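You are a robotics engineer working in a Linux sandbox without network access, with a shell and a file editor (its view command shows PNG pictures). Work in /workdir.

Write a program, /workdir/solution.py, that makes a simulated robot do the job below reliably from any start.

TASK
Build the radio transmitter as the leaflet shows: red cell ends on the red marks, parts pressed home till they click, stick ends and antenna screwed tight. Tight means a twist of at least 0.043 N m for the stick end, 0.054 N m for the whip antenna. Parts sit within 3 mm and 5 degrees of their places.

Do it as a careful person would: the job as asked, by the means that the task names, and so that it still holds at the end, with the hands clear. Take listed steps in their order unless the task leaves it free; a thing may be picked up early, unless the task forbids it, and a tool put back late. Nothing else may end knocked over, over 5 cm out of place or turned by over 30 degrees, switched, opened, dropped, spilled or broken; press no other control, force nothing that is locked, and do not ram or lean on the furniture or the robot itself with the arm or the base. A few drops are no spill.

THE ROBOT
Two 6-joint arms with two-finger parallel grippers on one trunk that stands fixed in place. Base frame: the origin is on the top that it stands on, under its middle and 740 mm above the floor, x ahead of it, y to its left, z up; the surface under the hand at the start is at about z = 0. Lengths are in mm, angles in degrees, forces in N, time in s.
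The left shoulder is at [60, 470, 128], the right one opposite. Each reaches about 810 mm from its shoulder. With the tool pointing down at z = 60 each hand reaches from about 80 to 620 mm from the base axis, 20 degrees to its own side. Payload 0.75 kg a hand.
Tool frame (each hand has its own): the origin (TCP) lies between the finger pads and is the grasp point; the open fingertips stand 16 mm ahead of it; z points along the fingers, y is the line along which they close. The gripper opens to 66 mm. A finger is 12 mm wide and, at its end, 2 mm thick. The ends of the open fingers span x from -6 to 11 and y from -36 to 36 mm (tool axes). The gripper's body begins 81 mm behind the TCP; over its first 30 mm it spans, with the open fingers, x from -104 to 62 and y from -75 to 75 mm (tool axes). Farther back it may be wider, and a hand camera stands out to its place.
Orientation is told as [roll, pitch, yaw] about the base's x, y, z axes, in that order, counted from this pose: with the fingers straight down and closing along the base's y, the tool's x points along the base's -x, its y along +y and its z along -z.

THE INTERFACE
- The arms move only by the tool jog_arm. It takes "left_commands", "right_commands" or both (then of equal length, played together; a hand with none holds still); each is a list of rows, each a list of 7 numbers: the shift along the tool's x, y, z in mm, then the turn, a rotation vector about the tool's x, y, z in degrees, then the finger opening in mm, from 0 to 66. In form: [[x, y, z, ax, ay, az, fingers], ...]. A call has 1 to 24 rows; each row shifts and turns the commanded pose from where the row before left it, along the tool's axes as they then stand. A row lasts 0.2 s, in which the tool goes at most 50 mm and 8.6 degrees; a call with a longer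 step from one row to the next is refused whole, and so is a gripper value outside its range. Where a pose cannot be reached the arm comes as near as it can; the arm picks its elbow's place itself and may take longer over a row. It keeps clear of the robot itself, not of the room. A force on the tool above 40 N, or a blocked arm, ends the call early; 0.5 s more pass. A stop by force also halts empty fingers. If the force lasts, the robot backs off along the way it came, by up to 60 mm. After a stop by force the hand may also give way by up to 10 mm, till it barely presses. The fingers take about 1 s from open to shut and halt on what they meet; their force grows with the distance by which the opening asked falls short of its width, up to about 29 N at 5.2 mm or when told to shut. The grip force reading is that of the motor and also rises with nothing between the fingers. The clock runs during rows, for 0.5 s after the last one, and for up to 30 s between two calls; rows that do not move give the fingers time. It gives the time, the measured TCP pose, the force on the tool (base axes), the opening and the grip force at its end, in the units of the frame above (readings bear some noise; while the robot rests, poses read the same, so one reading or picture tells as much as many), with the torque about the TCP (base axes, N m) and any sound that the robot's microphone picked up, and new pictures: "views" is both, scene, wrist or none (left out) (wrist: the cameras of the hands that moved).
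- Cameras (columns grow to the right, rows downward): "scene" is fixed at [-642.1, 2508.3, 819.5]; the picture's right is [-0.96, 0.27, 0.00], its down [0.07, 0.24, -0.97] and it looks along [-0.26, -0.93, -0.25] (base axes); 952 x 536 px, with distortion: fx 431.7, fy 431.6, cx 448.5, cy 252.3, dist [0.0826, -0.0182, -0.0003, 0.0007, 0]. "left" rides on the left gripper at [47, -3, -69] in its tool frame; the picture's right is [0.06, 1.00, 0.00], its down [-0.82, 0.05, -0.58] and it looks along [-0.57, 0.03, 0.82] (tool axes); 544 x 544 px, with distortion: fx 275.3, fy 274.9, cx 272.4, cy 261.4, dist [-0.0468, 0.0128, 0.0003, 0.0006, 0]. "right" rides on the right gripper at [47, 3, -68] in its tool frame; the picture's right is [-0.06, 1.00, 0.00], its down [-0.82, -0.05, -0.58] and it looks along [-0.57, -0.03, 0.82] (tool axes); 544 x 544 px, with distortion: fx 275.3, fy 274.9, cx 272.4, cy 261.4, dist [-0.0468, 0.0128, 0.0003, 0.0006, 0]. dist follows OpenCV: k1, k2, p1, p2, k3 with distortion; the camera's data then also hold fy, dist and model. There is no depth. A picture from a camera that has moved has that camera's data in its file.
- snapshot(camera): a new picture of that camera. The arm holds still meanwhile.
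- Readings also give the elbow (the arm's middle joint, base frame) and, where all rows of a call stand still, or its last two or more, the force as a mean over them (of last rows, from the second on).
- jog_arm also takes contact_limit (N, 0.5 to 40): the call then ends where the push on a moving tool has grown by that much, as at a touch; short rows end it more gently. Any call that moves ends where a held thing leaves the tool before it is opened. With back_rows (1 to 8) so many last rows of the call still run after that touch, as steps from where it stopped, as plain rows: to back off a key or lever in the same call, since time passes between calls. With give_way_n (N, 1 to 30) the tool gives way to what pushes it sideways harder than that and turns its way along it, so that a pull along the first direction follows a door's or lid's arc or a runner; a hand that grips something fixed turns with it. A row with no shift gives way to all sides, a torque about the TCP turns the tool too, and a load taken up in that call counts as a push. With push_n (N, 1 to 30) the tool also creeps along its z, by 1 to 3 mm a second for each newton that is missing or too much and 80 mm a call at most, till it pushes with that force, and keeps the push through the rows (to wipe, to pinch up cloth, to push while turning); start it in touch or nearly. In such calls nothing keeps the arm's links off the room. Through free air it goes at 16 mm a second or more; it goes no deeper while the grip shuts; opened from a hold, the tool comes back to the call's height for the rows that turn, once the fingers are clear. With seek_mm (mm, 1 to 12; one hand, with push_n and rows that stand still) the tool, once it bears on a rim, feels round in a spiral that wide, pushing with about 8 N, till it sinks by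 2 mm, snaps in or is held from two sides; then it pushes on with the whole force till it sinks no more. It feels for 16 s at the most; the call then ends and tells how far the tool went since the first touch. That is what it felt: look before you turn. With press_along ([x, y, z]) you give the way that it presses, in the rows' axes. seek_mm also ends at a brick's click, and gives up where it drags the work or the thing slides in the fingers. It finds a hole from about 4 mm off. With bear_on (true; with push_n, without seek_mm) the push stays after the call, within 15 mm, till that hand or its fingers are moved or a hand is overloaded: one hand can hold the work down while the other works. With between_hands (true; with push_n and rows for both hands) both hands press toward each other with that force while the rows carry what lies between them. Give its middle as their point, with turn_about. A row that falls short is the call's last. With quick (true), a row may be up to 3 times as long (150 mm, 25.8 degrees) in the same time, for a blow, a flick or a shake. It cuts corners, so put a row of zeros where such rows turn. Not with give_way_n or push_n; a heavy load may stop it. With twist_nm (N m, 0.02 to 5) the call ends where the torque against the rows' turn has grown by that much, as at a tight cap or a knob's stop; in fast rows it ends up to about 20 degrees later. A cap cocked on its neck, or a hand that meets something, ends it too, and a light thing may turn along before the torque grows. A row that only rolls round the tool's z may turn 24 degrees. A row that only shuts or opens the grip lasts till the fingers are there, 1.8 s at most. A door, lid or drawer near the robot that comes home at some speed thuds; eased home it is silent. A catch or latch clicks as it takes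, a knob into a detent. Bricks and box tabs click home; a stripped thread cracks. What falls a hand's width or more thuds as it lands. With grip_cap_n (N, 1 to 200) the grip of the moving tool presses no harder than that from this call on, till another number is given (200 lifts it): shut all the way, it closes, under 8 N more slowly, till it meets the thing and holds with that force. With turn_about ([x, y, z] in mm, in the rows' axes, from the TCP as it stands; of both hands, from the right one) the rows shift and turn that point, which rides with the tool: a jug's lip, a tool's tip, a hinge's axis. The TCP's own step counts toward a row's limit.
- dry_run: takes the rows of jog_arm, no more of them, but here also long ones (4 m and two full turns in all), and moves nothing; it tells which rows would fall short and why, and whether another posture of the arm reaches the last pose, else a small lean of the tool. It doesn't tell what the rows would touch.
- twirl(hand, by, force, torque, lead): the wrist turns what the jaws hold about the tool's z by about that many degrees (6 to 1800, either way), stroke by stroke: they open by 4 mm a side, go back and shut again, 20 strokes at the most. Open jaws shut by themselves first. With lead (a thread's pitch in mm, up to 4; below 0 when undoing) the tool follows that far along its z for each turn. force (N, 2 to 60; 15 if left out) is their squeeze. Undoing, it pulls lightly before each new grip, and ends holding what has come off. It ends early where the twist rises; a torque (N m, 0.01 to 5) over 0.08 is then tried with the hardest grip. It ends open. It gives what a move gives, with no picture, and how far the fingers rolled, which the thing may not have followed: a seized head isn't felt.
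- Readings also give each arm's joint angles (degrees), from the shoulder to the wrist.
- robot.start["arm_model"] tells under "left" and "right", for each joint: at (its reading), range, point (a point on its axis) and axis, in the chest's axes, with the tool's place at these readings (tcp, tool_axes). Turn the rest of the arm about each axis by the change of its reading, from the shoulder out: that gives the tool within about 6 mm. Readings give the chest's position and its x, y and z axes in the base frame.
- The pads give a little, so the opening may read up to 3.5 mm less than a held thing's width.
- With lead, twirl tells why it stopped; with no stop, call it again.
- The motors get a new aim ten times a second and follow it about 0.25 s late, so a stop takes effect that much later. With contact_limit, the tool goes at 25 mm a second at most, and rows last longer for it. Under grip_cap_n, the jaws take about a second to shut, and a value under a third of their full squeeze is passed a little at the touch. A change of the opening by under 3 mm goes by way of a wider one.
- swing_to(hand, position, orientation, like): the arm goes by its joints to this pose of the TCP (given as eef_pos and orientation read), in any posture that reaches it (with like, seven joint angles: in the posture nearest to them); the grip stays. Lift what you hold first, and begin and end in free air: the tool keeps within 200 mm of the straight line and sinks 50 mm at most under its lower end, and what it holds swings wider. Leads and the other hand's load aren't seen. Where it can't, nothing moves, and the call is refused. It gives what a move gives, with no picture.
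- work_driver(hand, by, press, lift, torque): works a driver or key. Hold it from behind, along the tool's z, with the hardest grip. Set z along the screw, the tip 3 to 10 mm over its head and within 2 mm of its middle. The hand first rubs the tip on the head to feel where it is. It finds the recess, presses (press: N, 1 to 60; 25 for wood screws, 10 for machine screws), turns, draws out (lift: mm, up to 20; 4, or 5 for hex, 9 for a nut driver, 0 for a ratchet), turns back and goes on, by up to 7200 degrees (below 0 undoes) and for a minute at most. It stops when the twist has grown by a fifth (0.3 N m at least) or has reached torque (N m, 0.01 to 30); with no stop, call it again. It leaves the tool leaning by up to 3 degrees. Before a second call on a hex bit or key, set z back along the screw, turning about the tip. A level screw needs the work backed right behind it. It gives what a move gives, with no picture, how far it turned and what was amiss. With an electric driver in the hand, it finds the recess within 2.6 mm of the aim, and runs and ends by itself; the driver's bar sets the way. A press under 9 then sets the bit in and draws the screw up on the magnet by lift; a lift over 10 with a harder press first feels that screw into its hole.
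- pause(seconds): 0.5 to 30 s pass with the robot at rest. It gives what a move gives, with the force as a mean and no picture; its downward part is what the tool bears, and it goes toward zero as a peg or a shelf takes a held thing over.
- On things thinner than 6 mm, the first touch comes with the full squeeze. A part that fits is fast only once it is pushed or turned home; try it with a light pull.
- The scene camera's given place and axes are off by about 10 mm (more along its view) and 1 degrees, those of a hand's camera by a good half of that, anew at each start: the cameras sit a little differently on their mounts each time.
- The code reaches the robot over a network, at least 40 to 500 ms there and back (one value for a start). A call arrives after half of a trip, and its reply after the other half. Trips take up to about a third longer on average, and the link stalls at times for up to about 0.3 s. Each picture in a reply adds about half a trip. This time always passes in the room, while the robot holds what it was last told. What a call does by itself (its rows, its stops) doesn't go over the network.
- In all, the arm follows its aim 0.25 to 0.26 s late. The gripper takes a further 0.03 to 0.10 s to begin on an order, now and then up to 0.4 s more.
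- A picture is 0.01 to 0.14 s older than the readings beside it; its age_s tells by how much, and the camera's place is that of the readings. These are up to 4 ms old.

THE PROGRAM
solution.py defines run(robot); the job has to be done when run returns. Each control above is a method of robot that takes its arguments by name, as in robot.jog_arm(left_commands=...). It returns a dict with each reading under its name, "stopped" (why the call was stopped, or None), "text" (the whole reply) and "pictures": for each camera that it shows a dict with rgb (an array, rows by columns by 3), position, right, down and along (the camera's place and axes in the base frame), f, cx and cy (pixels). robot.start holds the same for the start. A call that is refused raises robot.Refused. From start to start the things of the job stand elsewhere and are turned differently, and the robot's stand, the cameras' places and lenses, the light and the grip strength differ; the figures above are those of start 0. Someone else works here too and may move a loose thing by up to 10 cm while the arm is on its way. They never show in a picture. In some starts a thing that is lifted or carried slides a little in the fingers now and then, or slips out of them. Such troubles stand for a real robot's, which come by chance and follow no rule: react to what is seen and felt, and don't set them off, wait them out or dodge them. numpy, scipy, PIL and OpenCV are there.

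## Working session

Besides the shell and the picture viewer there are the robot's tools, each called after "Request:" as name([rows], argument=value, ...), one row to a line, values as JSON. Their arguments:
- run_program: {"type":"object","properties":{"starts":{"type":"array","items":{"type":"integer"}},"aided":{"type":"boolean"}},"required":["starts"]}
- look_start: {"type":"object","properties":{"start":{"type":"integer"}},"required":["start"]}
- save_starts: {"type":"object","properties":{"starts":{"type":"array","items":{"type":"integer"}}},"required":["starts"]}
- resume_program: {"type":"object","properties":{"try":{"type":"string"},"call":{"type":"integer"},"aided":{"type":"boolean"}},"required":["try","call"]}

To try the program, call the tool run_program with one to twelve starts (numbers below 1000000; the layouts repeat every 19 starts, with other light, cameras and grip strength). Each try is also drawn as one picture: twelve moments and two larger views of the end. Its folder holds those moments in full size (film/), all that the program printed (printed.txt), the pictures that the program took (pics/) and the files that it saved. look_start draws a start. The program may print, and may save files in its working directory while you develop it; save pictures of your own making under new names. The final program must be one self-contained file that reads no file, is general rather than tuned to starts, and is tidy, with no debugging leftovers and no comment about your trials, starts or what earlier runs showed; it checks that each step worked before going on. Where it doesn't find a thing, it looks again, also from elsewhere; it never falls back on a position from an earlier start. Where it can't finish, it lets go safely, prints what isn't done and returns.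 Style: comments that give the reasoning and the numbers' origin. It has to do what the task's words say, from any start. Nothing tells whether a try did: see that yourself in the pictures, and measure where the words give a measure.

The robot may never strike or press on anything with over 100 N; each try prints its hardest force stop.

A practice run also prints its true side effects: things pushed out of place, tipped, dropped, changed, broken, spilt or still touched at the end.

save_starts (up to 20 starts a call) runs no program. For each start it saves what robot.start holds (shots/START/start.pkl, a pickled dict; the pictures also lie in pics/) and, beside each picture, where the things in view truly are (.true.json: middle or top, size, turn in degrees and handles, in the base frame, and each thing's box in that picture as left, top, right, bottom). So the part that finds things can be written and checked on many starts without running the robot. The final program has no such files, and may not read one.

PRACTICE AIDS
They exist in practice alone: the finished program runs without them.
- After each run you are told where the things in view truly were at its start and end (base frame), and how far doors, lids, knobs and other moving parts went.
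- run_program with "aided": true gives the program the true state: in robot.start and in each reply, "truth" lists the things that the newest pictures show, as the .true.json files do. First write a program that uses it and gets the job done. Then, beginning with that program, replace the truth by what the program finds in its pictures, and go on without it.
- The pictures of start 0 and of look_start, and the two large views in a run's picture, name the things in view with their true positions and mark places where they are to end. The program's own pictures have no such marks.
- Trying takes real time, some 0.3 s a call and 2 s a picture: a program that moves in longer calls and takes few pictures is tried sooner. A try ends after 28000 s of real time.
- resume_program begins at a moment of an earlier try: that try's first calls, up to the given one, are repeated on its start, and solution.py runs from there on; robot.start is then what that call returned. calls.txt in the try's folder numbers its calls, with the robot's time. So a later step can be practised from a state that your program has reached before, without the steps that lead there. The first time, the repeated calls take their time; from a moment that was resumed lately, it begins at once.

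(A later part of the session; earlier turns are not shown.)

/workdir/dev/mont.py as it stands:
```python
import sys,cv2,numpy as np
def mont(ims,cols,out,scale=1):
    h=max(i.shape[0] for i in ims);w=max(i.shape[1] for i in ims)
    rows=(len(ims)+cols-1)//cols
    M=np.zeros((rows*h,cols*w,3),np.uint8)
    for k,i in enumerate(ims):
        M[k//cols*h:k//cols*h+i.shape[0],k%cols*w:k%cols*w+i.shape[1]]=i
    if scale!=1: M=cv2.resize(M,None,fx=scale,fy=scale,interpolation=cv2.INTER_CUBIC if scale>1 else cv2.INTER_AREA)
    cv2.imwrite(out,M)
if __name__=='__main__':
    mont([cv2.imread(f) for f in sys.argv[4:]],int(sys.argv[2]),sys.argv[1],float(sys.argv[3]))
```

```bash
cd /workdir; python3 - <<'E'
import sys; sys.path.insert(0,'dev')
import cv2,pickle
from mont import mont
D=pickle.load(open(f'runs/004_start9/log.pkl','rb'))['log']
mont([D[i]['pic']['rgb'][...,::-1].copy() for i in [0,1,3,30,32,33]],3,'tmp/a.png',1)
E
```

```text
(no output)
```

View /workdir/tmp/a.png

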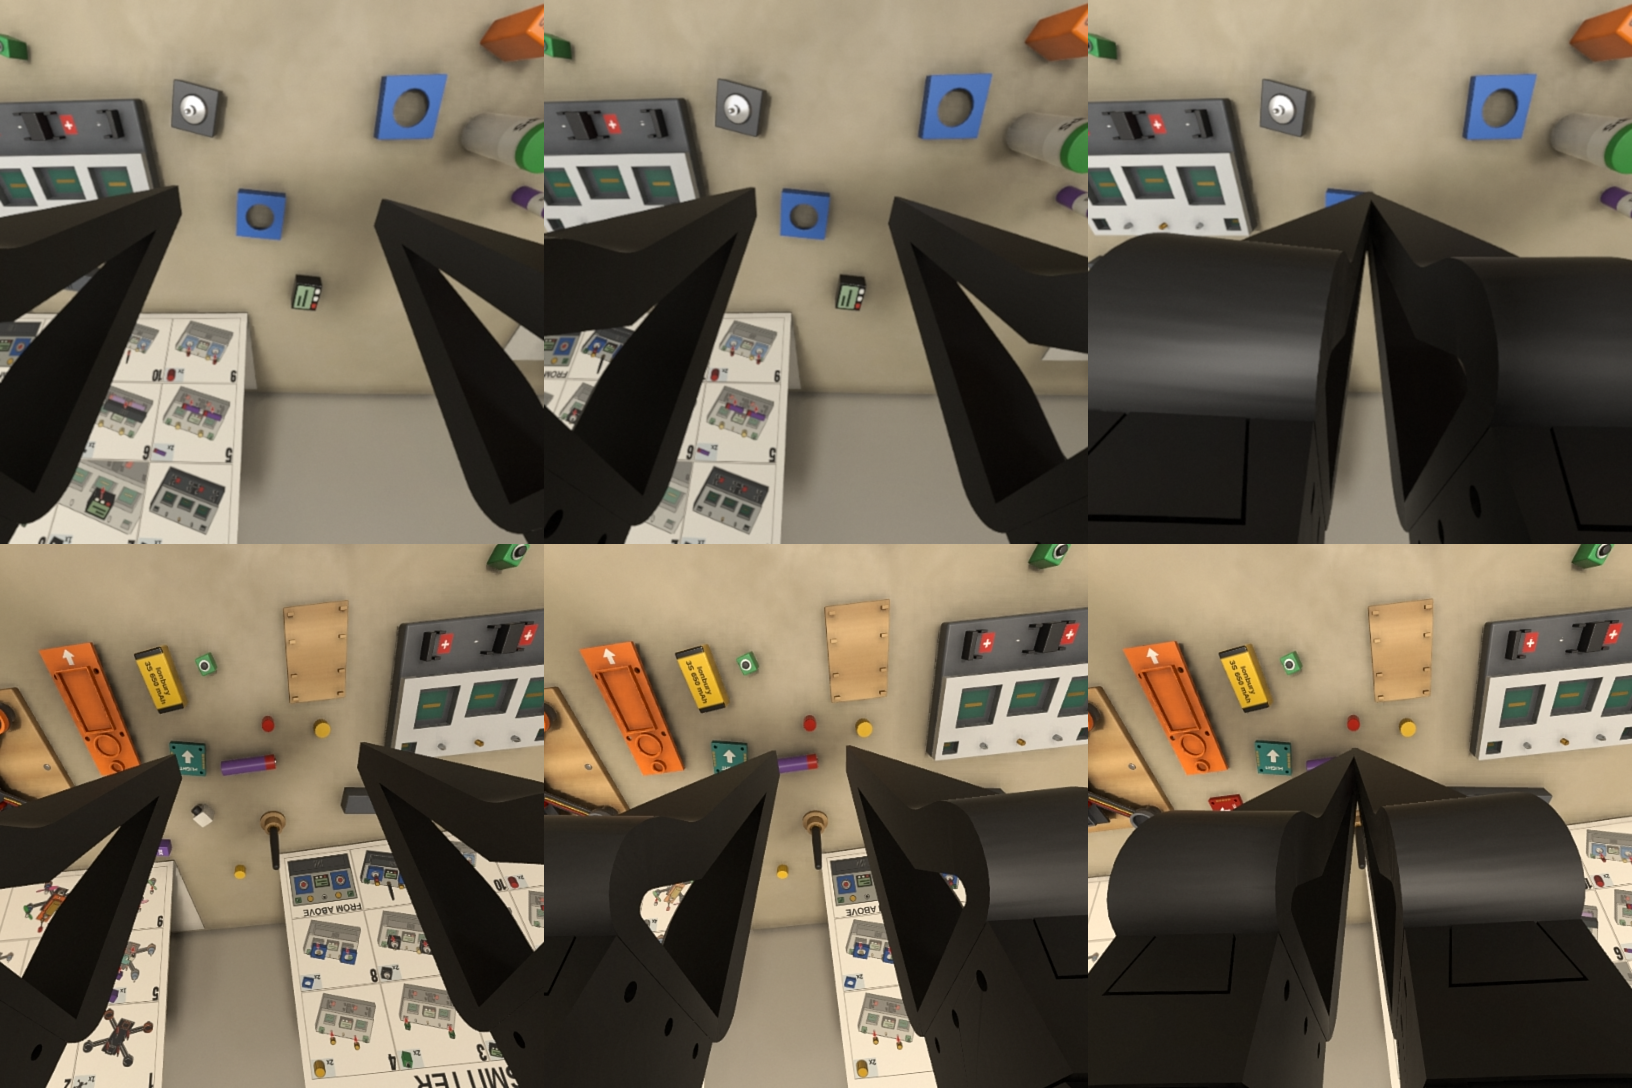

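```bash
cd /workdir; mkdir -p src; cat > dev/vis0.py <<'E'
import numpy as np, cv2
from scipy.spatial.transform import Rotation
def frame(R=None,p=(0,0,0)):
    T=np.eye(4)
    if R is not None: T[:3,:3]=R
    T[:3,3]=p
    return T
def inv(T): return frame(T[:3,:3].T,-T[:3,:3].T@T[:3,3])
def turn(v): return cv2.Rodrigues(np.radians(np.asarray(v,float)))[0]
def rotvec(R): return Rotation.from_matrix(R[:3,:3]).as_rotvec(degrees=True)
def step(v): return frame(turn(v[3:]),v[:3])
def gap(A,B):
    D=inv(A)@B
    return np.r_[D[:3,3],rotvec(D)]
def apply(T,P): return np.asarray(P,float)@T[:3,:3].T+T[:3,3]
def flat(x,y,z=0,yaw=0): return frame(turn([0,0,yaw]),(x,y,z))
class Picture:
    def __init__(s,pic):
        s.rgb=pic['rgb'];s.img=cv2.GaussianBlur(s.rgb.astype(np.float32),(0,0),0.7)
        s.f=np.array([pic['f'],pic.get('fy',pic['f'])]);s.c=np.array([pic['cx'],pic['cy']]);s.dist=np.array(pic['dist'],float)
        s.read=frame(Rotation.from_matrix(np.array([pic['right'],pic['down'],pic['along']]).T).as_matrix(),pic['position'])
        s.free=np.ones(s.rgb.shape[:2],np.uint8)
    def project(s,P):
        x=P[...,:2]/np.maximum(P[...,2:],1.0);x=np.clip(x,-2,2)
        k1,k2,p1,p2,k3=s.dist;r2=(x*x).sum(-1,keepdims=True);a,b=x[...,:1],x[...,1:]
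        d=x*(1+r2*(k1+r2*(k2+r2*k3)))+np.concatenate([2*p1*a*b+p2*(r2+2*a*a),p1*(r2+2*b*b)+2*p2*a*b],-1)
        return d*s.f+s.c
    def rays(s,uv):
        K=np.array([[s.f[0],0,s.c[0]],[0,s.f[1],s.c[1]],[0,0,1]])
        x=cv2.undistortPoints(np.asarray(uv,float).reshape(-1,1,2),K,s.dist)[:,0]
        return np.c_[x,np.ones(len(x))]
    def sample(s,uv,img=None):
        uv=uv.astype(np.float32)
        return cv2.remap(s.img if img is None else img,uv[...,0],uv[...,1],cv2.INTER_LINEAR,borderMode=cv2.BORDER_REPLICATE)
    def sees(s,uv,m=3):
        h,w=s.free.shape;ok=(uv[...,0]>m)&(uv[...,0]<w-1-m)&(uv[...,1]>m)&(uv[...,1]<h-1-m)
        return ok&(s.free[np.clip(uv[...,1],0,h-1).astype(int),np.clip(uv[...,0],0,w-1).astype(int)]>0)
def find_edges(pic,uv,n,sign,reach):
    """offset along n to best edge; returns offset, strength"""
    s=np.arange(-reach-1.5,reach+1.6,0.5);t=np.c_[-n[:,1],n[:,0]]
    g=uv[:,None]+s[None,:,None]*n[:,None]
    prof=sum(pic.sample(g+k*t[:,None]) for k in (-1.2,0,1.2))/3
    d=prof[:,4:]-prof[:,:-4];s=s[2:-2]
    mag=np.sqrt((d*d).mean(-1));mag=np.where(sign[:,None]*d.sum(-1)<0,0,mag)
    lum=(prof[:,4:]+prof[:,:-4]).mean(-1)/2
    rel=mag/(lum+25)
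    pk=(mag[:,1:-1]>=mag[:,:-2])&(mag[:,1:-1]>mag[:,2:])
    sc=np.where(pk,np.minimum(rel[:,1:-1],0.35)*np.exp(-0.5*(s[1:-1]/(0.8*reach))**2),0)
    k=sc.argmax(1)+1;i=np.arange(len(uv));a,b,c=mag[i,k-1],mag[i,k],mag[i,k+1]
    off=s[k]+0.25*(a-c)/np.minimum(a-2*b+c,-1e-6)
    return off,np.where(sc[i,k-1]>0,rel[i,k],0)
def blocked(boxes,eye,P,eps=0.4):
    d=P-eye;L=np.linalg.norm(d,axis=1);d=d/L[:,None];d=np.where(np.abs(d)<1e-9,1e-9,d)
    a=(boxes[None,:,0]-eye)/d[:,None];b=(boxes[None,:,1]-eye)/d[:,None]
    t0=np.minimum(a,b).max(-1);t1=np.maximum(a,b).min(-1)
    return ((t1>t0+0.05)&(t0<L[:,None]-eps)&(t1>0)).any(1)
E
cat > dev/case0.py <<'E'
import sys;sys.path.insert(0,'/workdir/dev')
from vis0 import *
import pickle
P0=dict(zd=24,zl=14.5,gx=57,gy=10,gw=20.6,sy=6,sw=22.7,sh=17.6,bx=79,by=53.7,bw=8.3,bh=7.3,dx=95,dy0=-21.6,dy1=68,cy=-48.3,p1=-26,p2=56,pw=7,ph=9,zg=14,zs=14,gbw=9,gbh=1.5,ly=-68,lx=95)
def edges(p):
    E=[]
    def rect(cx,cy,w,h,z,sign,inward=True):
        for a,b,s in [((-w,-h),(w,-h),(0,1)),((w,-h),(w,h),(-1,0)),((w,h),(-w,h),(0,-1)),((-w,h),(-w,-h),(1,0))]:
            E.append([cx+a[0],cy+a[1],z,cx+b[0],cy+b[1],z,s[0],s[1],0,sign])
    for cx,cy,w,h in [(-p['gx'],p['gy'],p['gw'],p['gw']),(p['gx'],p['gy'],p['gw'],p['gw']),(0,p['sy'],p['sw'],p['sh']),(-p['bx'],p['by'],p['bw'],p['bh']),(p['bx'],p['by'],p['bw'],p['bh'])]: rect(cx,cy,w,h,p['zd'],-1)
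    rect(0,(p['dy0']+p['dy1'])/2,p['dx'],(p['dy1']-p['dy0'])/2,p['zd'],1)
    for k in('p1','p2'): rect(p[k],p['cy'],p['pw'],p['ph'],p['zl'],0)
    for cx,cy,z in [(-p['gx'],p['gy'],p['zg']),(p['gx'],p['gy'],p['zg']),(0,p['sy'],p['zs'])]: rect(cx,cy,p['gbw'],p['gbh'],z,1)
    return np.array(E,float)
def samples(E,n):
    idx=np.repeat(np.arange(len(E)),n);f=np.concatenate([(np.arange(k)+1)/(k+1) for k in n])
    return idx,f
def points(E,idx,f): return E[idx,:3]+(E[idx,3:6]-E[idx,:3])*f[:,None]
def fingermask(pic):
    dark=(cv2.GaussianBlur(pic.rgb.max(-1).astype(np.float32),(0,0),1.5)<48).astype(np.uint8)
    dark=cv2.morphologyEx(dark,cv2.MORPH_OPEN,np.ones((9,9)))
    n,l=cv2.connectedComponents(dark);keep=np.unique(np.r_[l[300:,2],l[300:,-3],l[-3]]);m=np.isin(l,keep[keep>0]).astype(np.uint8)
    m[:170]=0
    pic.free=1-cv2.dilate(m,np.ones((9,9)))
def measure(pic,T,p,reach):
    E=edges(p);L=np.linalg.norm(pic.project(apply(T,E[:,:3]))-pic.project(apply(T,E[:,3:6])),axis=1)
    idx,f=samples(E,np.clip((L/5).astype(int),1,40));P=points(E,idx,f);t=E[idx,3:6]-E[idx,:3];t/=np.linalg.norm(t,axis=1)[:,None]
    uv=pic.project(apply(T,P));tt=pic.project(apply(T,P+.2*t))-uv;n=np.c_[-tt[:,1],tt[:,0]];n/=np.linalg.norm(n,axis=1)[:,None]+1e-9
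    sd=pic.project(apply(T,P+.2*E[idx,6:9]))-uv;n*=np.sign((n*sd).sum(1))[:,None]
    ok=pic.sees(uv)&(apply(T,P)[:,2]>20)
    idx,f,P,uv,n=idx[ok],f[ok],P[ok],uv[ok],n[ok]
    if len(idx)<10: return None
    off,st=find_edges(pic,uv,n,E[idx,9],reach)
    return idx,f,P,uv+n*off[:,None],n,st,off
def fit(pic,T,p,reaches=(14,10,7,4,2.5,2)):
    for R in reaches:
        m=measure(pic,T,p,R)
        if m is None: return T,0,0
        idx,f,P,q,n,st,off=m
        for it in range(3):
            uv=pic.project(apply(T,P));r=((q-uv)*n).sum(1)
            J=np.stack([((pic.project(apply(T@step(np.eye(6)[k]*.01),P))-uv)*n).sum(1)/.01 for k in range(6)],1)
            w=np.clip(st/.2,0,1)/(1+(r/(R/4))**2)**2
            T=T@step(np.linalg.solve(J.T@(J*w[:,None])+np.eye(6)*.01,J.T@(w*r)))
    good=(np.abs(r)<1)&(st>.08)
    return T,good.mean(),good.sum()
def draw(pic,T,E,scale=2):
    im=cv2.resize(pic.rgb[...,::-1],None,fx=scale,fy=scale,interpolation=cv2.INTER_CUBIC)
    for e in E:
        P=apply(T,np.linspace(e[:3],e[3:6],12));
        if P[:,2].min()<10: continue
        uv=(pic.project(P)+.5)*scale-.5
        cv2.polylines(im,[(uv*16).astype(np.int32)],False,(255,0,255),1,cv2.LINE_AA,4)
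    return im
def coarse(pic,T,p):
    # search camera rotation
    E=edges(p)[:24];idx,f=samples(E,np.full(len(E),6));P=points(E,idx,f);side=E[idx,6:9]*E[idx,9:10]
    lum=cv2.GaussianBlur(np.log(pic.rgb.min(-1).astype(np.float32)+15),(0,0),2)
    best=[]
    for rz in (-6,-3,0,3,6):
      for dz in (-16,-8,0,8,16):
        T1=frame(turn([0,0,rz]),(0,0,dz))@T
        a=pic.project(apply(T1,P+3*side));b=pic.project(apply(T1,P-3*side))
        sh=np.stack(np.meshgrid(np.arange(-72,73,4),np.arange(-72,73,4)),-1).reshape(-1,1,2)
        d=np.clip(pic.sample(a+sh,lum)-pic.sample(b+sh,lum),-.6,.6)*(pic.sees(a+sh)&pic.sees(b+sh))
        s=d.sum(1);k=s.argmax();best.append((s[k],T1,sh[k,0],(a+b)/2))
    best.sort(key=lambda t:-t[0]);out=[]
    for s,T1,sh,uv in best[:4]:
        ok=pic.sees(uv+sh)
        if ok.sum()<8: continue
        K=np.array([[pic.f[0],0,pic.c[0]],[0,pic.f[1],pic.c[1]],[0,0,1]])
        _,rv,tv=cv2.solvePnP(P[ok],(uv+sh)[ok],K,pic.dist,cv2.Rodrigues(T1[:3,:3])[0],T1[:3,3:].copy(),True)
        out.append(fit(pic,frame(cv2.Rodrigues(rv)[0],tv[:,0]),p))
    return max(out,key=lambda t:t[2]) if out else (T,0,0)
if __name__=='__main__':
    res=[]
    for s in (0,1,9):
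        D=pickle.load(open(f'runs/004_start{s}/log.pkl','rb'));c=[t for t in D['start']['truth'] if 'case' in t['name']][0]
        Tc=flat(*c['centre'][:2],0,c['yaw']);o=''
        for i,e in enumerate(D['log']):
            if e['tag']!='case': continue
            pic=Picture(e['pic']);fingermask(pic)
            T,q,n=coarse(pic,inv(pic.read)@Tc,P0);res.append(dict(s=s,i=i,T=T,q=q,n=n,Tc=Tc));o+=' %d:%.2f/%d'%(i,q,n)
        print(o)
    pickle.dump(res,open('tmp/casefits.pkl','wb'))
E
time python3 dev/case0.py
```

```text
 4:0.93/299 5:0.96/284 6:0.87/324 7:0.94/280 8:0.79/324 9:0.80/330 10:0.97/292 11:0.98/225 12:0.96/377 13:0.97/235 14:0.96/328 15:0.79/326 16:0.98/214 17:0.82/291 18:0.80/292 19:0.91/175 20:0.79/345 21:0.90/287 22:0.88/189 23:0.78/248 24:0.92/237 25:0.94/237 26:0.70/218 27:0.74/325 28:0.75/280 29:0.72/308 34:0.77/185 35:0.94/174 36:0.96/234 37:0.75/139 38:0.86/201 39:0.91/224 40:0.93/198 41:0.92/216 42:0.87/254 43:0.91/180 44:0.87/220 45:0.85/244 46:0.88/218 47:0.78/228 48:0.91/253 49:0.94/211 50:0.94/198 51:0.88/277 52:0.87/124 53:0.91/278 54:0.93/158 55:0.92/259 56:0.95/161 57:0.98/225 58:0.97/174 59:0.89/261
 4:0.87/304 5:0.93/284 6:0.91/340 7:0.68/240 8:0.92/305 9:0.78/317 10:0.73/288 11:0.73/267 12:0.85/163 13:0.77/330 14:0.83/264 15:0.84/243 16:0.74/236 17:0.72/232 18:0.81/182 19:0.87/219 20:0.82/234 21:0.81/216 22:0.86/206 23:0.87/214 24:0.80/270 25:0.80/283 26:0.71/292 27:0.70/299 28:0.76/330 29:0.77/289 34:0.69/204 35:0.71/187 36:0.73/218 37:0.75/223 38:0.64/169 39:0.79/200 40:0.64/194 41:0.77/152 42:0.83/190 43:0.76/210 44:0.71/302 45:0.77/278 46:0.80/163 47:0.78/236 48:0.71/218 49:0.72/285 50:0.76/232 51:0.77/341 52:0.87/162 53:0.95/304 54:0.81/324 55:0.91/262 56:0.92/261 57:0.74/211 58:0.75/220 59:0.80/298
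 4:0.83/266 5:0.82/275 6:0.82/334 7:0.86/310 8:0.95/205 9:0.93/341 10:0.96/228 11:0.94/361 12:0.96/351 13:0.78/314 14:0.96/277 15:0.93/158 16:0.94/181 17:0.92/262 18:0.77/281 19:0.93/183 20:0.95/192 21:0.84/290 22:0.81/301 23:0.92/187 24:0.92/205 25:0.88/260 26:0.76/276 27:0.93/215 28:0.80/222 29:0.74/179 34:0.80/308 35:0.77/313 36:0.91/246 37:0.77/188 38:0.75/224 39:0.73/205 40:0.76/168 41:0.93/236 42:0.91/275 43:0.93/239 44:0.87/221 45:0.91/209 46:0.80/241 47:0.92/230 48:0.95/282 49:0.97/262 50:0.97/191 51:0.90/330 52:0.95/295 53:0.94/219 54:0.93/236 55:0.80/264 56:0.87/307 57:0.80/315 58:0.70/220 59:0.84/291
real	0m54.019s
user	0m55.995s
sys	0m1.495s
```

```bash
cd /workdir; cat > dev/case1.py <<'E'
from case0 import *
R=pickle.load(open('tmp/casefits.pkl','rb'));logs={s:pickle.load(open(f'runs/004_start{s}/log.pkl','rb'))['log'] for s in (0,1,9)}
pics=[]
for r in R:
    pic=Picture(logs[r['s']][r['i']]['pic']);fingermask(pic);pics.append(pic)
p=dict(P0);keys=[k for k in p if k not in('dx','zd','ly','lx')]
for outer in range(5):
    H=np.zeros((len(keys),)*2);g=np.zeros(len(keys));rs=[]
    E=edges(p);dE=[(edges({**p,k:p[k]+.01})-E) for k in keys]
    for r,pic in zip(R,pics):
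        T,r['q'],r['n']=fit(pic,r['T'],p,(3,2));r['T']=T
        idx,f,P,q,n,st,off=measure(pic,T,p,4 if outer<3 else 2)
        uv=pic.project(apply(T,P));res=((q-uv)*n).sum(1);w=np.clip(st/.2,0,1)/(1+(res/(1.5 if outer<3 else .6))**2)**2
        J=np.stack([((pic.project(apply(T@step(np.eye(6)[k]*.01),P))-uv)*n).sum(1)/.01 for k in range(6)],1)
        Jp=np.stack([((pic.project(apply(T,points(E+d,idx,f)))-uv)*n).sum(1)/.01 for d in dE],1)
        A=np.linalg.solve(J.T@(J*w[:,None]),J.T@(Jp*w[:,None]));Jr=Jp-J@A
        H+=Jr.T@(Jr*w[:,None]);g+=Jr.T@(w*res);rs+=list(res[st>.1])
    d=np.linalg.solve(H+np.eye(len(keys))*.1,g)
    for k,v in zip(keys,d):p[k]+=v
    print(np.median(np.abs(rs)),np.mean([r['q'] for r in R]))
print({k:round(float(v),2) for k,v in p.items()})
pickle.dump(R,open('tmp/casefits2.pkl','wb'));pickle.dump(p,open('tmp/casep.pkl','wb'))
from mont import mont
mont([draw(pics[k],R[k]['T'],edges(p),2)[:700] for k in (8,16,60,140)],2,'tmp/a.png',.8)
E
time python3 dev/case1.py
```

```text
0.2631525516314883 0.8420846117599157
0.11532156842637872 0.9573102216079474
0.11057152525474598 0.9591391329509074
0.10978650201239834 0.9595060866000383
0.10863075297781971 0.958815796771666
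{'zd': 24.0, 'zl': 14.33, 'gx': 56.66, 'gy': 10.3, 'gw': 20.65, 'sy': 6.23, 'sw': 22.66, 'sh': 17.63, 'bx': 78.93, 'by': 53.8, 'bw': 8.53, 'bh': 7.49, 'dx': 95.0, 'dy0': -22.08, 'dy1': 67.89, 'cy': -48.35, 'p1': -25.28, 'p2': 55.59, 'pw': 6.22, 'ph': 8.23, 'zg': 14.61, 'zs': 14.62, 'gbw': 9.54, 'gbh': 1.75, 'ly': -68.0, 'lx': 95.0}
real	0m9.240s
user	0m8.666s
sys	0m0.815s
```

View /workdir/tmp/a.png

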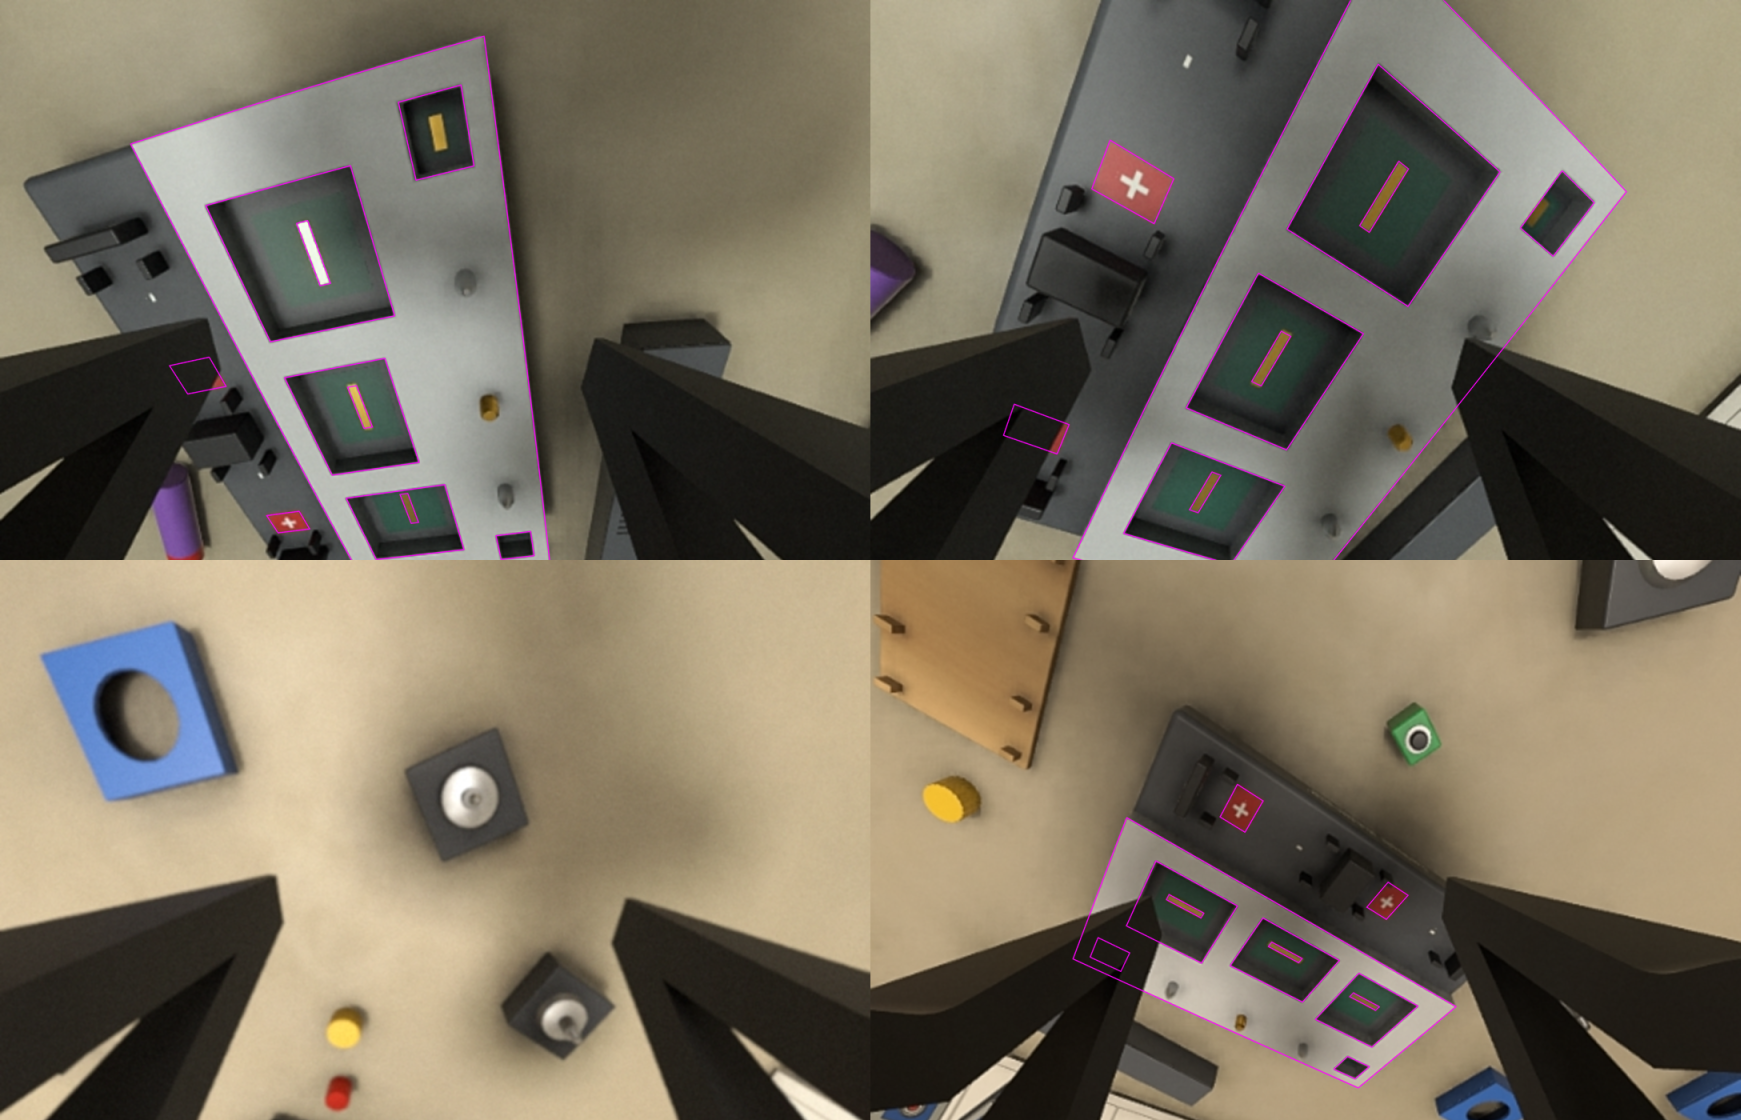

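```bash
cd /workdir; cat > dev/kin0.py <<'E'
import sys;sys.path.insert(0,'/workdir/dev')
from vis0 import *
import pickle
from scipy.optimize import least_squares
np.set_printoptions(precision=2,suppress=True,linewidth=170)
JN=[0,1,3,4,5,6]
def rpy(o): return Rotation.from_euler('xyz',o,degrees=True).as_matrix()@np.diag([-1.,1,-1])
class Chain:
    def __init__(s,m,chest):
        s.q0=np.array(m['at'])[JN];s.pt=np.array(m['point'])[JN]+chest;s.ax=np.array(m['axis'])[JN];s.ax/=np.linalg.norm(s.ax,axis=1)[:,None]
        s.T0=frame(Rotation.from_matrix(np.array(m['tool_axes']).T).as_matrix(),np.array(m['tcp'])+chest)
    def fk(s,q):
        T=np.eye(4);pts=[];axs=[]
        for p,a,d in zip(s.pt,s.ax,q-s.q0):
            pts.append(apply(T,p));axs.append(T[:3,:3]@a);R=turn(a*d);T=T@frame(R,p-R@p)
        return T@s.T0,np.array(pts),np.array(axs)
    def jac(s,q):
        T,p,a=s.fk(q);return T,np.c_[np.cross(a,T[:3,3]-p)*np.pi/180,a].T
    def ik(s,T,q):
        q=q.copy()
        for i in range(8):
            C,J=s.jac(q);e=np.r_[T[:3,3]-C[:3,3],rotvec(T[:3,:3]@C[:3,:3].T)];q+=np.linalg.solve(J.T@J+1e-4*np.eye(6),J.T@e)
        return q
def load():
    R=pickle.load(open('tmp/casefits2.pkl','rb'));Ds={s:pickle.load(open(f'runs/004_start{s}/log.pkl','rb')) for s in (0,1,9)}
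    for r in R:
        D=Ds[r['s']];e=D['log'][r['i']];side=r['side']=e['side'];ch=r['ch']=Chain(D['start']['arm_model'][side],np.array(D['start']['chest position']))
        r['q']=np.array(e['read'][side+'_joint angles'])[JN];r['tool']=frame(rpy(e['read'][side+'_orientation']),e['read'][side+'_eef_pos']);r['cam']=Picture(e['pic']).read
        r['cmd']=frame(e['cmd'][1],e['cmd'][0]);r['f']=np.r_[e['read'][side+'_contact_force'],e['read'][side+'_ft_torque']]
        T,J=ch.jac(r['q']);J=J.copy();J[:3]*=180/np.pi/1000;r['tau']=J.T@r['f']
    return R
if __name__=='__main__':
    R=load()
    print('fk err',np.abs([gap(r['ch'].fk(r['q'])[0],r['tool']) for r in R]).max(0))
    print('cam in tool',np.std([gap(r['tool'],r['cam']) for r in R if r['side']=='left' and r['s']==0],0))
    for s in (0,1,9):
      for side in('left','right'):
        S=[r for r in R if r['s']==s and r['side']==side]
        def res(x,full=False):
            out=[]
            for r in S:
                ch=r['ch'];T=ch.fk(r['q']+x[:6])[0]@inv(ch.fk(r['q'])[0])@r['cam']@step(x[6:12])
                g=gap(r['Tc']@step([0,0,x[12],0,0,0]),T@r['T']);
                Tt=r['Tc']@step([0,0,x[12],0,0,0])@inv(r['T'])
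                out.append(np.r_[Tt[:3,3]-T[:3,3],rotvec(Tt[:3,:3]@T[:3,:3].T)])
            out=np.array(out)
            return out if full else np.r_[(out*[1,1,1,4,4,4]).ravel(),x*.1]
        o=least_squares(res,np.zeros(13));print(s,side,o.x,'\n   rms',res(o.x,True).std(0))
        if s==0 and side=='left':
            for r,e in zip(S,res(o.x,True)):
                print(r['q'].round(0),e,r['ch'].ik(r['cmd'],r['q'])-r['q'],r['tau'])
E
python3 dev/kin0.py
```

```text
fk err [0.78 0.79 0.79 0.17 0.13 0.13]
cam in tool [0.34 0.36 0.24 0.04 0.04 0.02]
0 left [ 0.37 -0.97  0.43  0.32 -1.37 -2.98  1.35 -2.64 15.65 -0.05  3.84 -5.9   7.52] 
   rms [0.69 1.02 0.99 0.09 0.1  0.07]
[  57.   41.   44.   -9.   97. -134.] [-0.96  0.23 -0.63 -0.03  0.04  0.08] [ 0.2  -0.15  0.82 -0.01 -0.29  0.01] [-0.56  0.76  1.62 -0.06  1.3  -0.01]
[  55.   42.   31.   -7.  106. -121.] [-1.36  1.16  0.05 -0.18 -0.13  0.2 ] [-0.21  0.66 -0.61  0.15  0.51  0.19] [-0.15  0.51  1.12 -0.03  1.12 -0.03]
[ 55.  28.  77.  -4.  67. -96.] [-1.18 -0.43 -0.68 -0.18 -0.16 -0.03] [ 0.18  0.06  0.07 -0.05  0.22 -0.1 ] [ 0.26 -0.37 -0.69  0.07 -0.34 -0.  ]
[ 47.  32.  59.  -8.  91. -90.] [ 1.07  0.95 -0.67  0.08  0.12 -0.01] [-0.04  0.53 -0.49 -0.37  0.18  0.22] [-0.18  0.38  1.59  0.03  1.21  0.  ]
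[ 56.  24.  86. -14.  67. -67.] [-0.69 -0.96 -0.51 -0.08  0.09 -0.14] [ 0.41  0.61  0.52 -0.37 -0.13  0.33] [-0.44 -0.55 -0.9  -0.21 -0.32  0.03]
[ 53.  32.  73.  -6.  80. -71.] [-0.95 -0.25 -1.23 -0.12  0.   -0.03] [-0.28  0.45  0.55  0.03 -0.24 -0.05] [ 0.4  -0.6  -0.49  0.11 -0.03 -0.04]
[ 48.  16.  88.  -9.  79. -69.] [ 0.31  0.58 -0.15  0.03  0.09 -0.08] [ 0.06 -0.93  0.15 -0.22 -0.04  0.25] [ 0.5  -0.03 -1.26  0.09 -0.82  0.02]
[ 37.  21.  74. -10.  83. -77.] [ 1.53  2.2  -0.33  0.12  0.13 -0.03] [-0.15  0.63 -0.76 -0.53  0.51 -0.  ] [-0.28  0.76  1.83  0.07  1.04 -0.01]
[ 49.  30.  71.   1.  82. -61.] [ 0.03  0.36 -1.5  -0.07  0.01 -0.  ] [ 0.1   0.32  1.08  0.08 -0.59 -0.23] [-0.01 -0.82 -0.7  -0.03 -0.11  0.01]
[ 53.   8.  88.  -8.  87. -48.] [0.22 0.37 1.8  0.01 0.02 0.03] [ 0.24 -0.71  0.11 -0.34  0.12  0.2 ] [-0.04 -0.06 -1.41 -0.05 -1.08  0.01]
[ 56.  30.  59.  -5.  99. -42.] [ 0.15 -0.24  0.12 -0.05 -0.01  0.06] [ 0.17  1.03 -1.27  0.04  0.79 -0.04] [ 0.13  0.38  1.49  0.07  1.09 -0.01]
[ 60.  33.  65. -13.  89. -36.] [-0.76 -0.89 -0.62 -0.07 -0.14 -0.02] [ 0.13  0.74  0.42 -0.17 -0.28 -0.08] [ 0.27 -0.4  -0.37  0.07 -0.05 -0.02]
[ 42.  10.  86.  -2.  96. -39.] [1.26 1.71 1.58 0.18 0.15 0.06] [-0.28 -0.9   0.16 -0.17  0.26 -0.08] [-0.07 -0.21 -1.32 -0.1  -0.86  0.02]
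[ 56.  20.  79.  -1.  74. -20.] [ 0.17 -0.35  0.27 -0.1  -0.17  0.01] [ 0.24  0.56 -0.25 -0.22 -0.3   0.07] [ 0.14  0.71  1.76  0.08  1.1  -0.01]
[ 52.  23.  85.   7.  74. -22.] [-0.21 -0.47 -0.75 -0.07  0.03 -0.05] [-0.13  0.72  0.54  0.1  -0.15 -0.46] [-0.19 -1.   -0.98 -0.06 -0.19 -0.01]
[ 35.  -6. 114.  -7.  80. -36.] [ 0.37  3.32  1.59  0.14  0.17 -0.07] [-0.   -0.51  0.06 -0.64  0.14  0.08] [ 0.23  0.04 -1.34  0.09 -0.91 -0.  ]
[ 60.  33.  68. -10.  86.  -3.] [-0.07 -0.88 -0.68 -0.05  0.05 -0.04] [ 0.08  0.44  1.   -0.04 -0.47  0.15] [-0.28 -0.41 -0.55 -0.13 -0.19  0.  ]
[62. 21. 72. -7. 89. 12.] [-0.06 -0.59  1.01 -0.   -0.18  0.08] [ 0.25 -1.47  0.59 -0.1  -0.22  0.19] [-0.31 -0.49 -1.61 -0.25 -1.01 -0.01]
[64.  8. 90.  3. 73. 39.] [-0.13 -1.    2.29  0.02 -0.06  0.08] [ 0.14 -0.97  0.09  0.35  0.15  0.16] [ 0.22  0.17 -0.97  0.07 -0.7  -0.02]
[56. 37. 61.  9. 92. 38.] [-0.02 -0.05 -1.11 -0.06 -0.06  0.02] [-0.05  0.24  0.89 -0.02 -0.34 -0.18] [-0.27 -0.73 -0.6  -0.05 -0.07 -0.  ]
[65. 34. 68. -5. 86. 60.] [-0.63 -0.55 -0.35 -0.02  0.03 -0.06] [ 0.06  0.28  0.23  0.01  0.11 -0.03] [ 0.   -0.57 -0.82 -0.02 -0.33 -0.02]
[ 69.  33.  53.   1. 102.  68.] [-0.05 -0.41  1.34 -0.14 -0.    0.12] [ 0.14 -1.29 -0.81  0.32  0.7   0.12] [-0.04  0.55  0.5  -0.05  0.08 -0.02]
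[63. 35. 62. -7. 90. 67.] [-0.33  0.13 -0.14 -0.06 -0.07 -0.07] [-0.03  0.93 -0.12 -0.2   0.26  0.22] [-0.04 -0.87 -0.71 -0.06 -0.11 -0.02]
[ 56.  32.  70.  11.  75. 110.] [-0.26  0.99 -0.62 -0.14  0.06 -0.06] [ 0.07  0.25  0.62 -0.07 -0.48  0.02] [-0.67 -0.93 -1.29 -0.13 -0.61  0.02]
[ 62.  34.  61.  -3.  81. 133.] [-0.75  0.5   0.2  -0.09  0.03 -0.  ] [ 0.    0.76  0.44  0.16 -0.17 -0.04] [-0.29 -1.16 -0.82 -0.1  -0.12 -0.02]
[ 59.  36.  60.  -1.  82. 134.] [-0.5   0.95 -0.35 -0.13  0.09 -0.02] [-0.08  0.55  0.86  0.08 -0.32  0.18] [ 0.27 -0.88 -0.88  0.08 -0.31 -0.  ]
0 right [ 0.89 -0.4  -0.02 -0.71 -1.56 -1.06 -2.45 -2.11 -9.8  -0.09 -0.68  1.09  6.03] 
   rms [0.78 1.2  1.36 0.18 0.17 0.08]
1 left [ 0.85 -0.1   0.27 -1.71 -0.81  1.58 -0.02  0.7   8.23  0.5  -2.1   2.23  4.97] 
   rms [0.35 0.58 0.67 0.08 0.09 0.06]
1 right [ 2.08 -0.1   0.68 -3.59 -3.18 -2.81 -1.5  -3.12  1.95  0.19 -0.5   1.2   4.26] 
   rms [1.   0.67 0.72 0.14 0.16 0.09]
9 left [-0.99 -0.41  0.03  2.93  0.56 -1.54  0.54  3.92  1.99 -0.39 -1.96  2.54  6.03] 
   rms [0.91 0.61 1.01 0.08 0.1  0.05]
9 right [-0.07 -1.21  0.7   1.3  -1.    0.84  2.84  2.77 -5.25  0.46 -0.69  1.72  7.07] 
   rms [0.66 0.84 0.98 0.08 0.09 0.07]
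```

```bash
cd /workdir; cat > dev/kin1.py <<'E'
from kin0 import *
R=load()
groups=sorted({(r['s'],r['side']) for r in R})
def feats(r):
    ch=r['ch'];T,p,a=ch.fk(r['q']);cam=r['cam']
    tw=np.c_[np.cross(a,cam[:3,3]-p)*np.pi/180,a]  # per joint twist at camera
    g=np.array([0,0,-1.])
    def tq(j,x): return np.dot(np.cross(x-p[j],g),a[j])/300
    F={}
    for j in range(6): F['own',f'off{j}']=tw[j]
    for k in range(3):
        F['own',f'ct{k}']=np.r_[cam[:3,k],0,0,0];F['own',f'cr{k}']=np.r_[0,0,0,cam[:3,k]]
    el,wr,tool=p[2],p[4],T[:3,3]
    F['sh','s1e']=tw[1]*tq(1,el);F['sh','s1w']=tw[1]*tq(1,wr);F['sh','s2w']=tw[2]*tq(2,wr)
    F['sh','s4t']=tw[4]*tq(4,tool);F['sh','s3t']=tw[3]*tq(3,tool);F['sh','s4c']=tw[4]*tq(4,cam[:3,3]);F['sh','s3c']=tw[3]*tq(3,cam[:3,3])
    F['sh','z']=np.r_[0,0,-1,0,0,0]
    for k in range(3): F['base',f'bt{k}']=np.r_[np.eye(3)[k],0,0,0]
    for k in range(2): F['base',f'br{k}']=np.r_[np.cross(np.eye(3)[k],cam[:3,3]-p[0])*np.pi/180,np.eye(3)[k]]
    F['len','l1']=np.r_[(el-p[1])/306,0,0,0];F['len','l2']=np.r_[(wr-el)/300,0,0,0]
    for j in (0,1,2,4): F['gain',f'g{j}']=tw[j]*(r['q'][j]-[55,25,70,0,90,0][j])/30
    F['gain','g5']=tw[5]*r['q'][5]/90
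    for j in range(6): F['fr',f'fr{j}']=tw[j]*np.clip(r['tau'][j]/[.4,.8,1,.15,.6,.03][j],-1,1)
    c=r['Tc'][:3,3]
    F['case','cx']=np.r_[-1,0,0,0,0,0];F['case','cy']=np.r_[0,-1,0,0,0,0];F['case','cyaw']=-np.r_[np.cross([0,0,1],cam[:3,3]-c)*np.pi/180,0,0,1]
    return F
def run(prior,show=False):
    x={};
    W=np.array([1,1,1,4,4,4.])
    names={}
    rows=[]
    for r in R:
        F=feats(r);row={}
        for (kind,n),v in F.items():
            if kind not in prior: continue
            key=(kind,n)+((r['s'],r['side']) if kind in('own','base','len','gain') or (kind=='sh' and prior.get('shown')) and n!='z' else (r['s'],) if kind=='case' else ())
            row[names.setdefault(key,len(names))]=v
        rows.append(row)
    A=np.zeros((len(R),6,len(names)))
    for i,row in enumerate(rows):
        for k,v in row.items():A[i,:,k]=v
    sig=np.array([prior[k[0]] if k[0]!='own' else {'of':2.5,'ct':4,'cr':.6}[k[1][:2]] for k in names]);sig[[i for k,i in names.items() if k[1]=='z']]=20
    xx=np.zeros(len(names))
    for it in range(3):
        e=[]
        for i,r in enumerate(R):
            # nonlinear in joint offsets
            dq=np.array([xx[names[('own',f'off{j}',r['s'],r['side'])]] for j in range(6)]);ch=r['ch']
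            T=ch.fk(r['q']+dq)[0]@inv(ch.fk(r['q'])[0])@r['cam'];x2=xx.copy()
            for j in range(6): x2[names[('own',f'off{j}',r['s'],r['side'])]]=0
            Tt=r['Tc']@inv(r['T']);e.append(np.r_[Tt[:3,3]-T[:3,3],rotvec(Tt[:3,:3]@T[:3,:3].T)]-A[i]@x2)
        e=np.array(e);M=(A*W[None,:,None]).reshape(-1,len(names))/.4
        xx+=np.linalg.solve(M.T@M+np.diag(1/sig**2),M.T@(e*W).ravel()/.4-xx/sig**2)
    # residual at the case (what matters)
    e2=np.array([np.r_[ee[:3]+np.cross(np.radians(ee[3:]),r['Tc'][:3,3]-r['cam'][:3,3]),ee[3:]] for ee,r in zip(e,R)])
    print(list(prior),'rms',e.std(0),e2.std(0)[:3])
    if show:
        print({k[1]:round(float(xx[i]),2) for k,i in names.items() if len(k)==2})
        for g in groups: print(g,' '.join('%s %.2f'%(k[1],xx[i]) for k,i in names.items() if k[2:]==g))
run(dict(own=1,case=.3,sh=2),True)
run(dict(own=1,case=.3,sh=2,shown=1))
run(dict(own=1,case=.3,sh=2,base=2))
run(dict(own=1,case=.3,sh=2,len=2))
run(dict(own=1,case=.3,sh=2,gain=.5))
run(dict(own=1,case=.3,sh=2,fr=.3),True)
run(dict(own=1,case=.3,sh=2,fr=.3,base=2,len=2,gain=.5),True)
E
python3 dev/kin1.py
```

```text
['own', 'case', 'sh'] rms [0.62 0.74 0.76 0.11 0.12 0.07] [0.62 0.82 0.68]
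{'s1e': -0.95, 's1w': 1.22, 's2w': -1.7, 's4t': 0.06, 's3t': 0.42, 's4c': -0.26, 's3c': -0.3, 'z': 4.86}
(0, 'left') off0 0.08 off1 -1.97 off2 1.80 off3 0.33 off4 -1.45 off5 3.81 ct0 6.12 cr0 -0.06 ct1 -2.90 cr1 0.04 ct2 16.61 cr2 -0.53
(0, 'right') off0 0.67 off1 -1.36 off2 1.26 off3 -0.72 off4 -1.67 off5 -0.53 ct0 -5.03 cr0 -0.06 ct1 -1.62 cr1 0.02 ct2 -9.96 cr2 0.06
(1, 'left') off0 0.68 off1 -1.31 off2 1.71 off3 -1.70 off4 -0.77 off5 -1.05 ct0 -2.63 cr0 0.49 ct1 1.04 cr1 -0.43 ct2 8.04 cr2 -0.14
(1, 'right') off0 1.93 off1 -1.31 off2 1.99 off3 -3.59 off4 -3.07 off5 -2.09 ct0 -3.32 cr0 0.18 ct1 -2.61 cr1 0.20 ct2 1.62 cr2 0.09
(9, 'left') off0 -1.14 off1 -1.71 off2 1.70 off3 2.92 off4 0.40 off5 -4.21 ct0 -2.12 cr0 -0.38 ct1 3.94 cr1 -0.34 ct2 2.28 cr2 0.13
(9, 'right') off0 -0.23 off1 -2.35 off2 2.26 off3 1.31 off4 -1.14 off5 1.95 ct0 1.00 cr0 0.40 ct1 2.68 cr1 0.23 ct2 -4.83 cr2 0.38
['own', 'case', 'sh', 'shown'] rms [0.62 0.73 0.72 0.11 0.12 0.07] [0.61 0.79 0.64]
['own', 'case', 'sh', 'base'] rms [0.37 0.56 0.61 0.08 0.1  0.05] [0.44 0.72 0.55]
['own', 'case', 'sh', 'len'] rms [0.57 0.73 0.73 0.11 0.12 0.07] [0.57 0.79 0.67]
['own', 'case', 'sh', 'gain'] rms [0.45 0.47 0.6  0.1  0.12 0.1 ] [0.52 0.5  0.51]
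['own', 'case', 'sh', 'fr'] rms [0.61 0.74 0.72 0.11 0.12 0.07] [0.61 0.81 0.63]
{'s1e': -0.96, 's1w': 1.2, 's2w': -1.62, 's4t': -0.04, 's3t': 0.41, 's4c': -0.25, 's3c': -0.28, 'z': 4.83, 'fr0': 0.01, 'fr1': -0.03, 'fr2': -0.0, 'fr3': -0.0, 'fr4': -0.02, 'fr5': -0.02}
(0, 'left') off0 0.08 off1 -1.93 off2 1.72 off3 0.33 off4 -1.47 off5 3.81 ct0 6.13 cr0 -0.07 ct1 -2.89 cr1 0.03 ct2 16.58 cr2 -0.53
(0, 'right') off0 0.67 off1 -1.34 off2 1.21 off3 -0.73 off4 -1.71 off5 -0.54 ct0 -5.03 cr0 -0.06 ct1 -1.57 cr1 0.02 ct2 -10.00 cr2 0.07
(1, 'left') off0 0.68 off1 -1.26 off2 1.63 off3 -1.69 off4 -0.79 off5 -1.06 ct0 -2.63 cr0 0.48 ct1 1.07 cr1 -0.42 ct2 7.98 cr2 -0.14
(1, 'right') off0 1.93 off1 -1.29 off2 1.92 off3 -3.59 off4 -3.09 off5 -2.09 ct0 -3.32 cr0 0.18 ct1 -2.64 cr1 0.20 ct2 1.65 cr2 0.09
(9, 'left') off0 -1.13 off1 -1.68 off2 1.63 off3 2.92 off4 0.38 off5 -4.21 ct0 -2.13 cr0 -0.37 ct1 3.94 cr1 -0.34 ct2 2.30 cr2 0.13
(9, 'right') off0 -0.23 off1 -2.32 off2 2.20 off3 1.31 off4 -1.17 off5 1.96 ct0 0.99 cr0 0.41 ct1 2.70 cr1 0.24 ct2 -4.86 cr2 0.38
['own', 'case', 'sh', 'fr', 'base', 'len', 'gain'] rms [0.3  0.3  0.4  0.06 0.09 0.05] [0.24 0.32 0.33]
{'s1e': 0.67, 's1w': -0.35, 's2w': 0.51, 's4t': 0.13, 's3t': 0.24, 's4c': 0.02, 's3c': -0.2, 'z': 3.7, 'fr0': -0.0, 'fr1': -0.0, 'fr2': 0.01, 'fr3': -0.0, 'fr4': 0.01, 'fr5': -0.01}
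(0, 'left') off0 0.08 off1 0.51 off2 -1.19 off3 -0.05 off4 -1.43 off5 3.66 ct0 6.56 cr0 -0.07 ct1 -2.10 cr1 0.03 ct2 16.44 cr2 -0.41 bt0 -6.85 bt1 3.01 bt2 -0.02 br0 -0.33 br1 0.25 l1 1.51 l2 0.73 g0 0.10 g1 0.11 g2 0.37 g4 0.31 g5 0.01
(0, 'right') off0 0.28 off1 1.72 off2 -1.54 off3 -0.26 off4 -1.72 off5 -0.68 ct0 -5.39 cr0 0.09 ct1 -0.49 cr1 0.03 ct2 -9.27 cr2 0.10 bt0 -6.66 bt1 -3.12 bt2 -0.68 br0 0.52 br1 -0.90 l1 2.65 l2 -0.47 g0 0.16 g1 0.02 g2 0.27 g4 0.18 g5 0.08
(1, 'left') off0 0.31 off1 0.90 off2 -0.88 off3 -1.56 off4 -0.76 off5 -1.52 ct0 -2.19 cr0 0.47 ct1 0.89 cr1 -0.42 ct2 8.74 cr2 -0.12 bt0 -5.63 bt1 2.19 bt2 0.51 br0 -0.11 br1 -0.23 l1 1.32 l2 1.48 g0 0.01 g1 0.01 g2 0.29 g4 0.24 g5 -0.05
(1, 'right') off0 1.28 off1 0.10 off2 -0.24 off3 -3.17 off4 -2.94 off5 -2.58 ct0 -4.03 cr0 0.18 ct1 -2.72 cr1 0.21 ct2 2.14 cr2 0.06 bt0 -5.26 bt1 1.31 bt2 -0.27 br0 -0.22 br1 -0.36 l1 -1.25 l2 1.32 g0 0.14 g1 0.33 g2 0.34 g4 0.13 g5 -0.02
(9, 'left') off0 -0.96 off1 0.96 off2 -0.96 off3 2.64 off4 0.37 off5 -4.17 ct0 -2.28 cr0 -0.34 ct1 4.19 cr1 -0.33 ct2 3.05 cr2 0.19 bt0 -3.07 bt1 3.56 bt2 0.97 br0 -0.67 br1 -0.08 l1 1.10 l2 1.39 g0 0.05 g1 0.05 g2 0.23 g4 0.17 g5 -0.01
(9, 'right') off0 -0.12 off1 0.53 off2 -0.33 off3 0.89 off4 -1.09 off5 2.32 ct0 1.25 cr0 0.53 ct1 3.09 cr1 0.25 ct2 -4.42 cr2 0.35 bt0 -3.65 bt1 -2.76 bt2 -0.54 br0 1.11 br1 -0.21 l1 0.58 l2 2.10 g0 0.24 g1 0.08 g2 0.09 g4 -0.01 g5 0.03
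```

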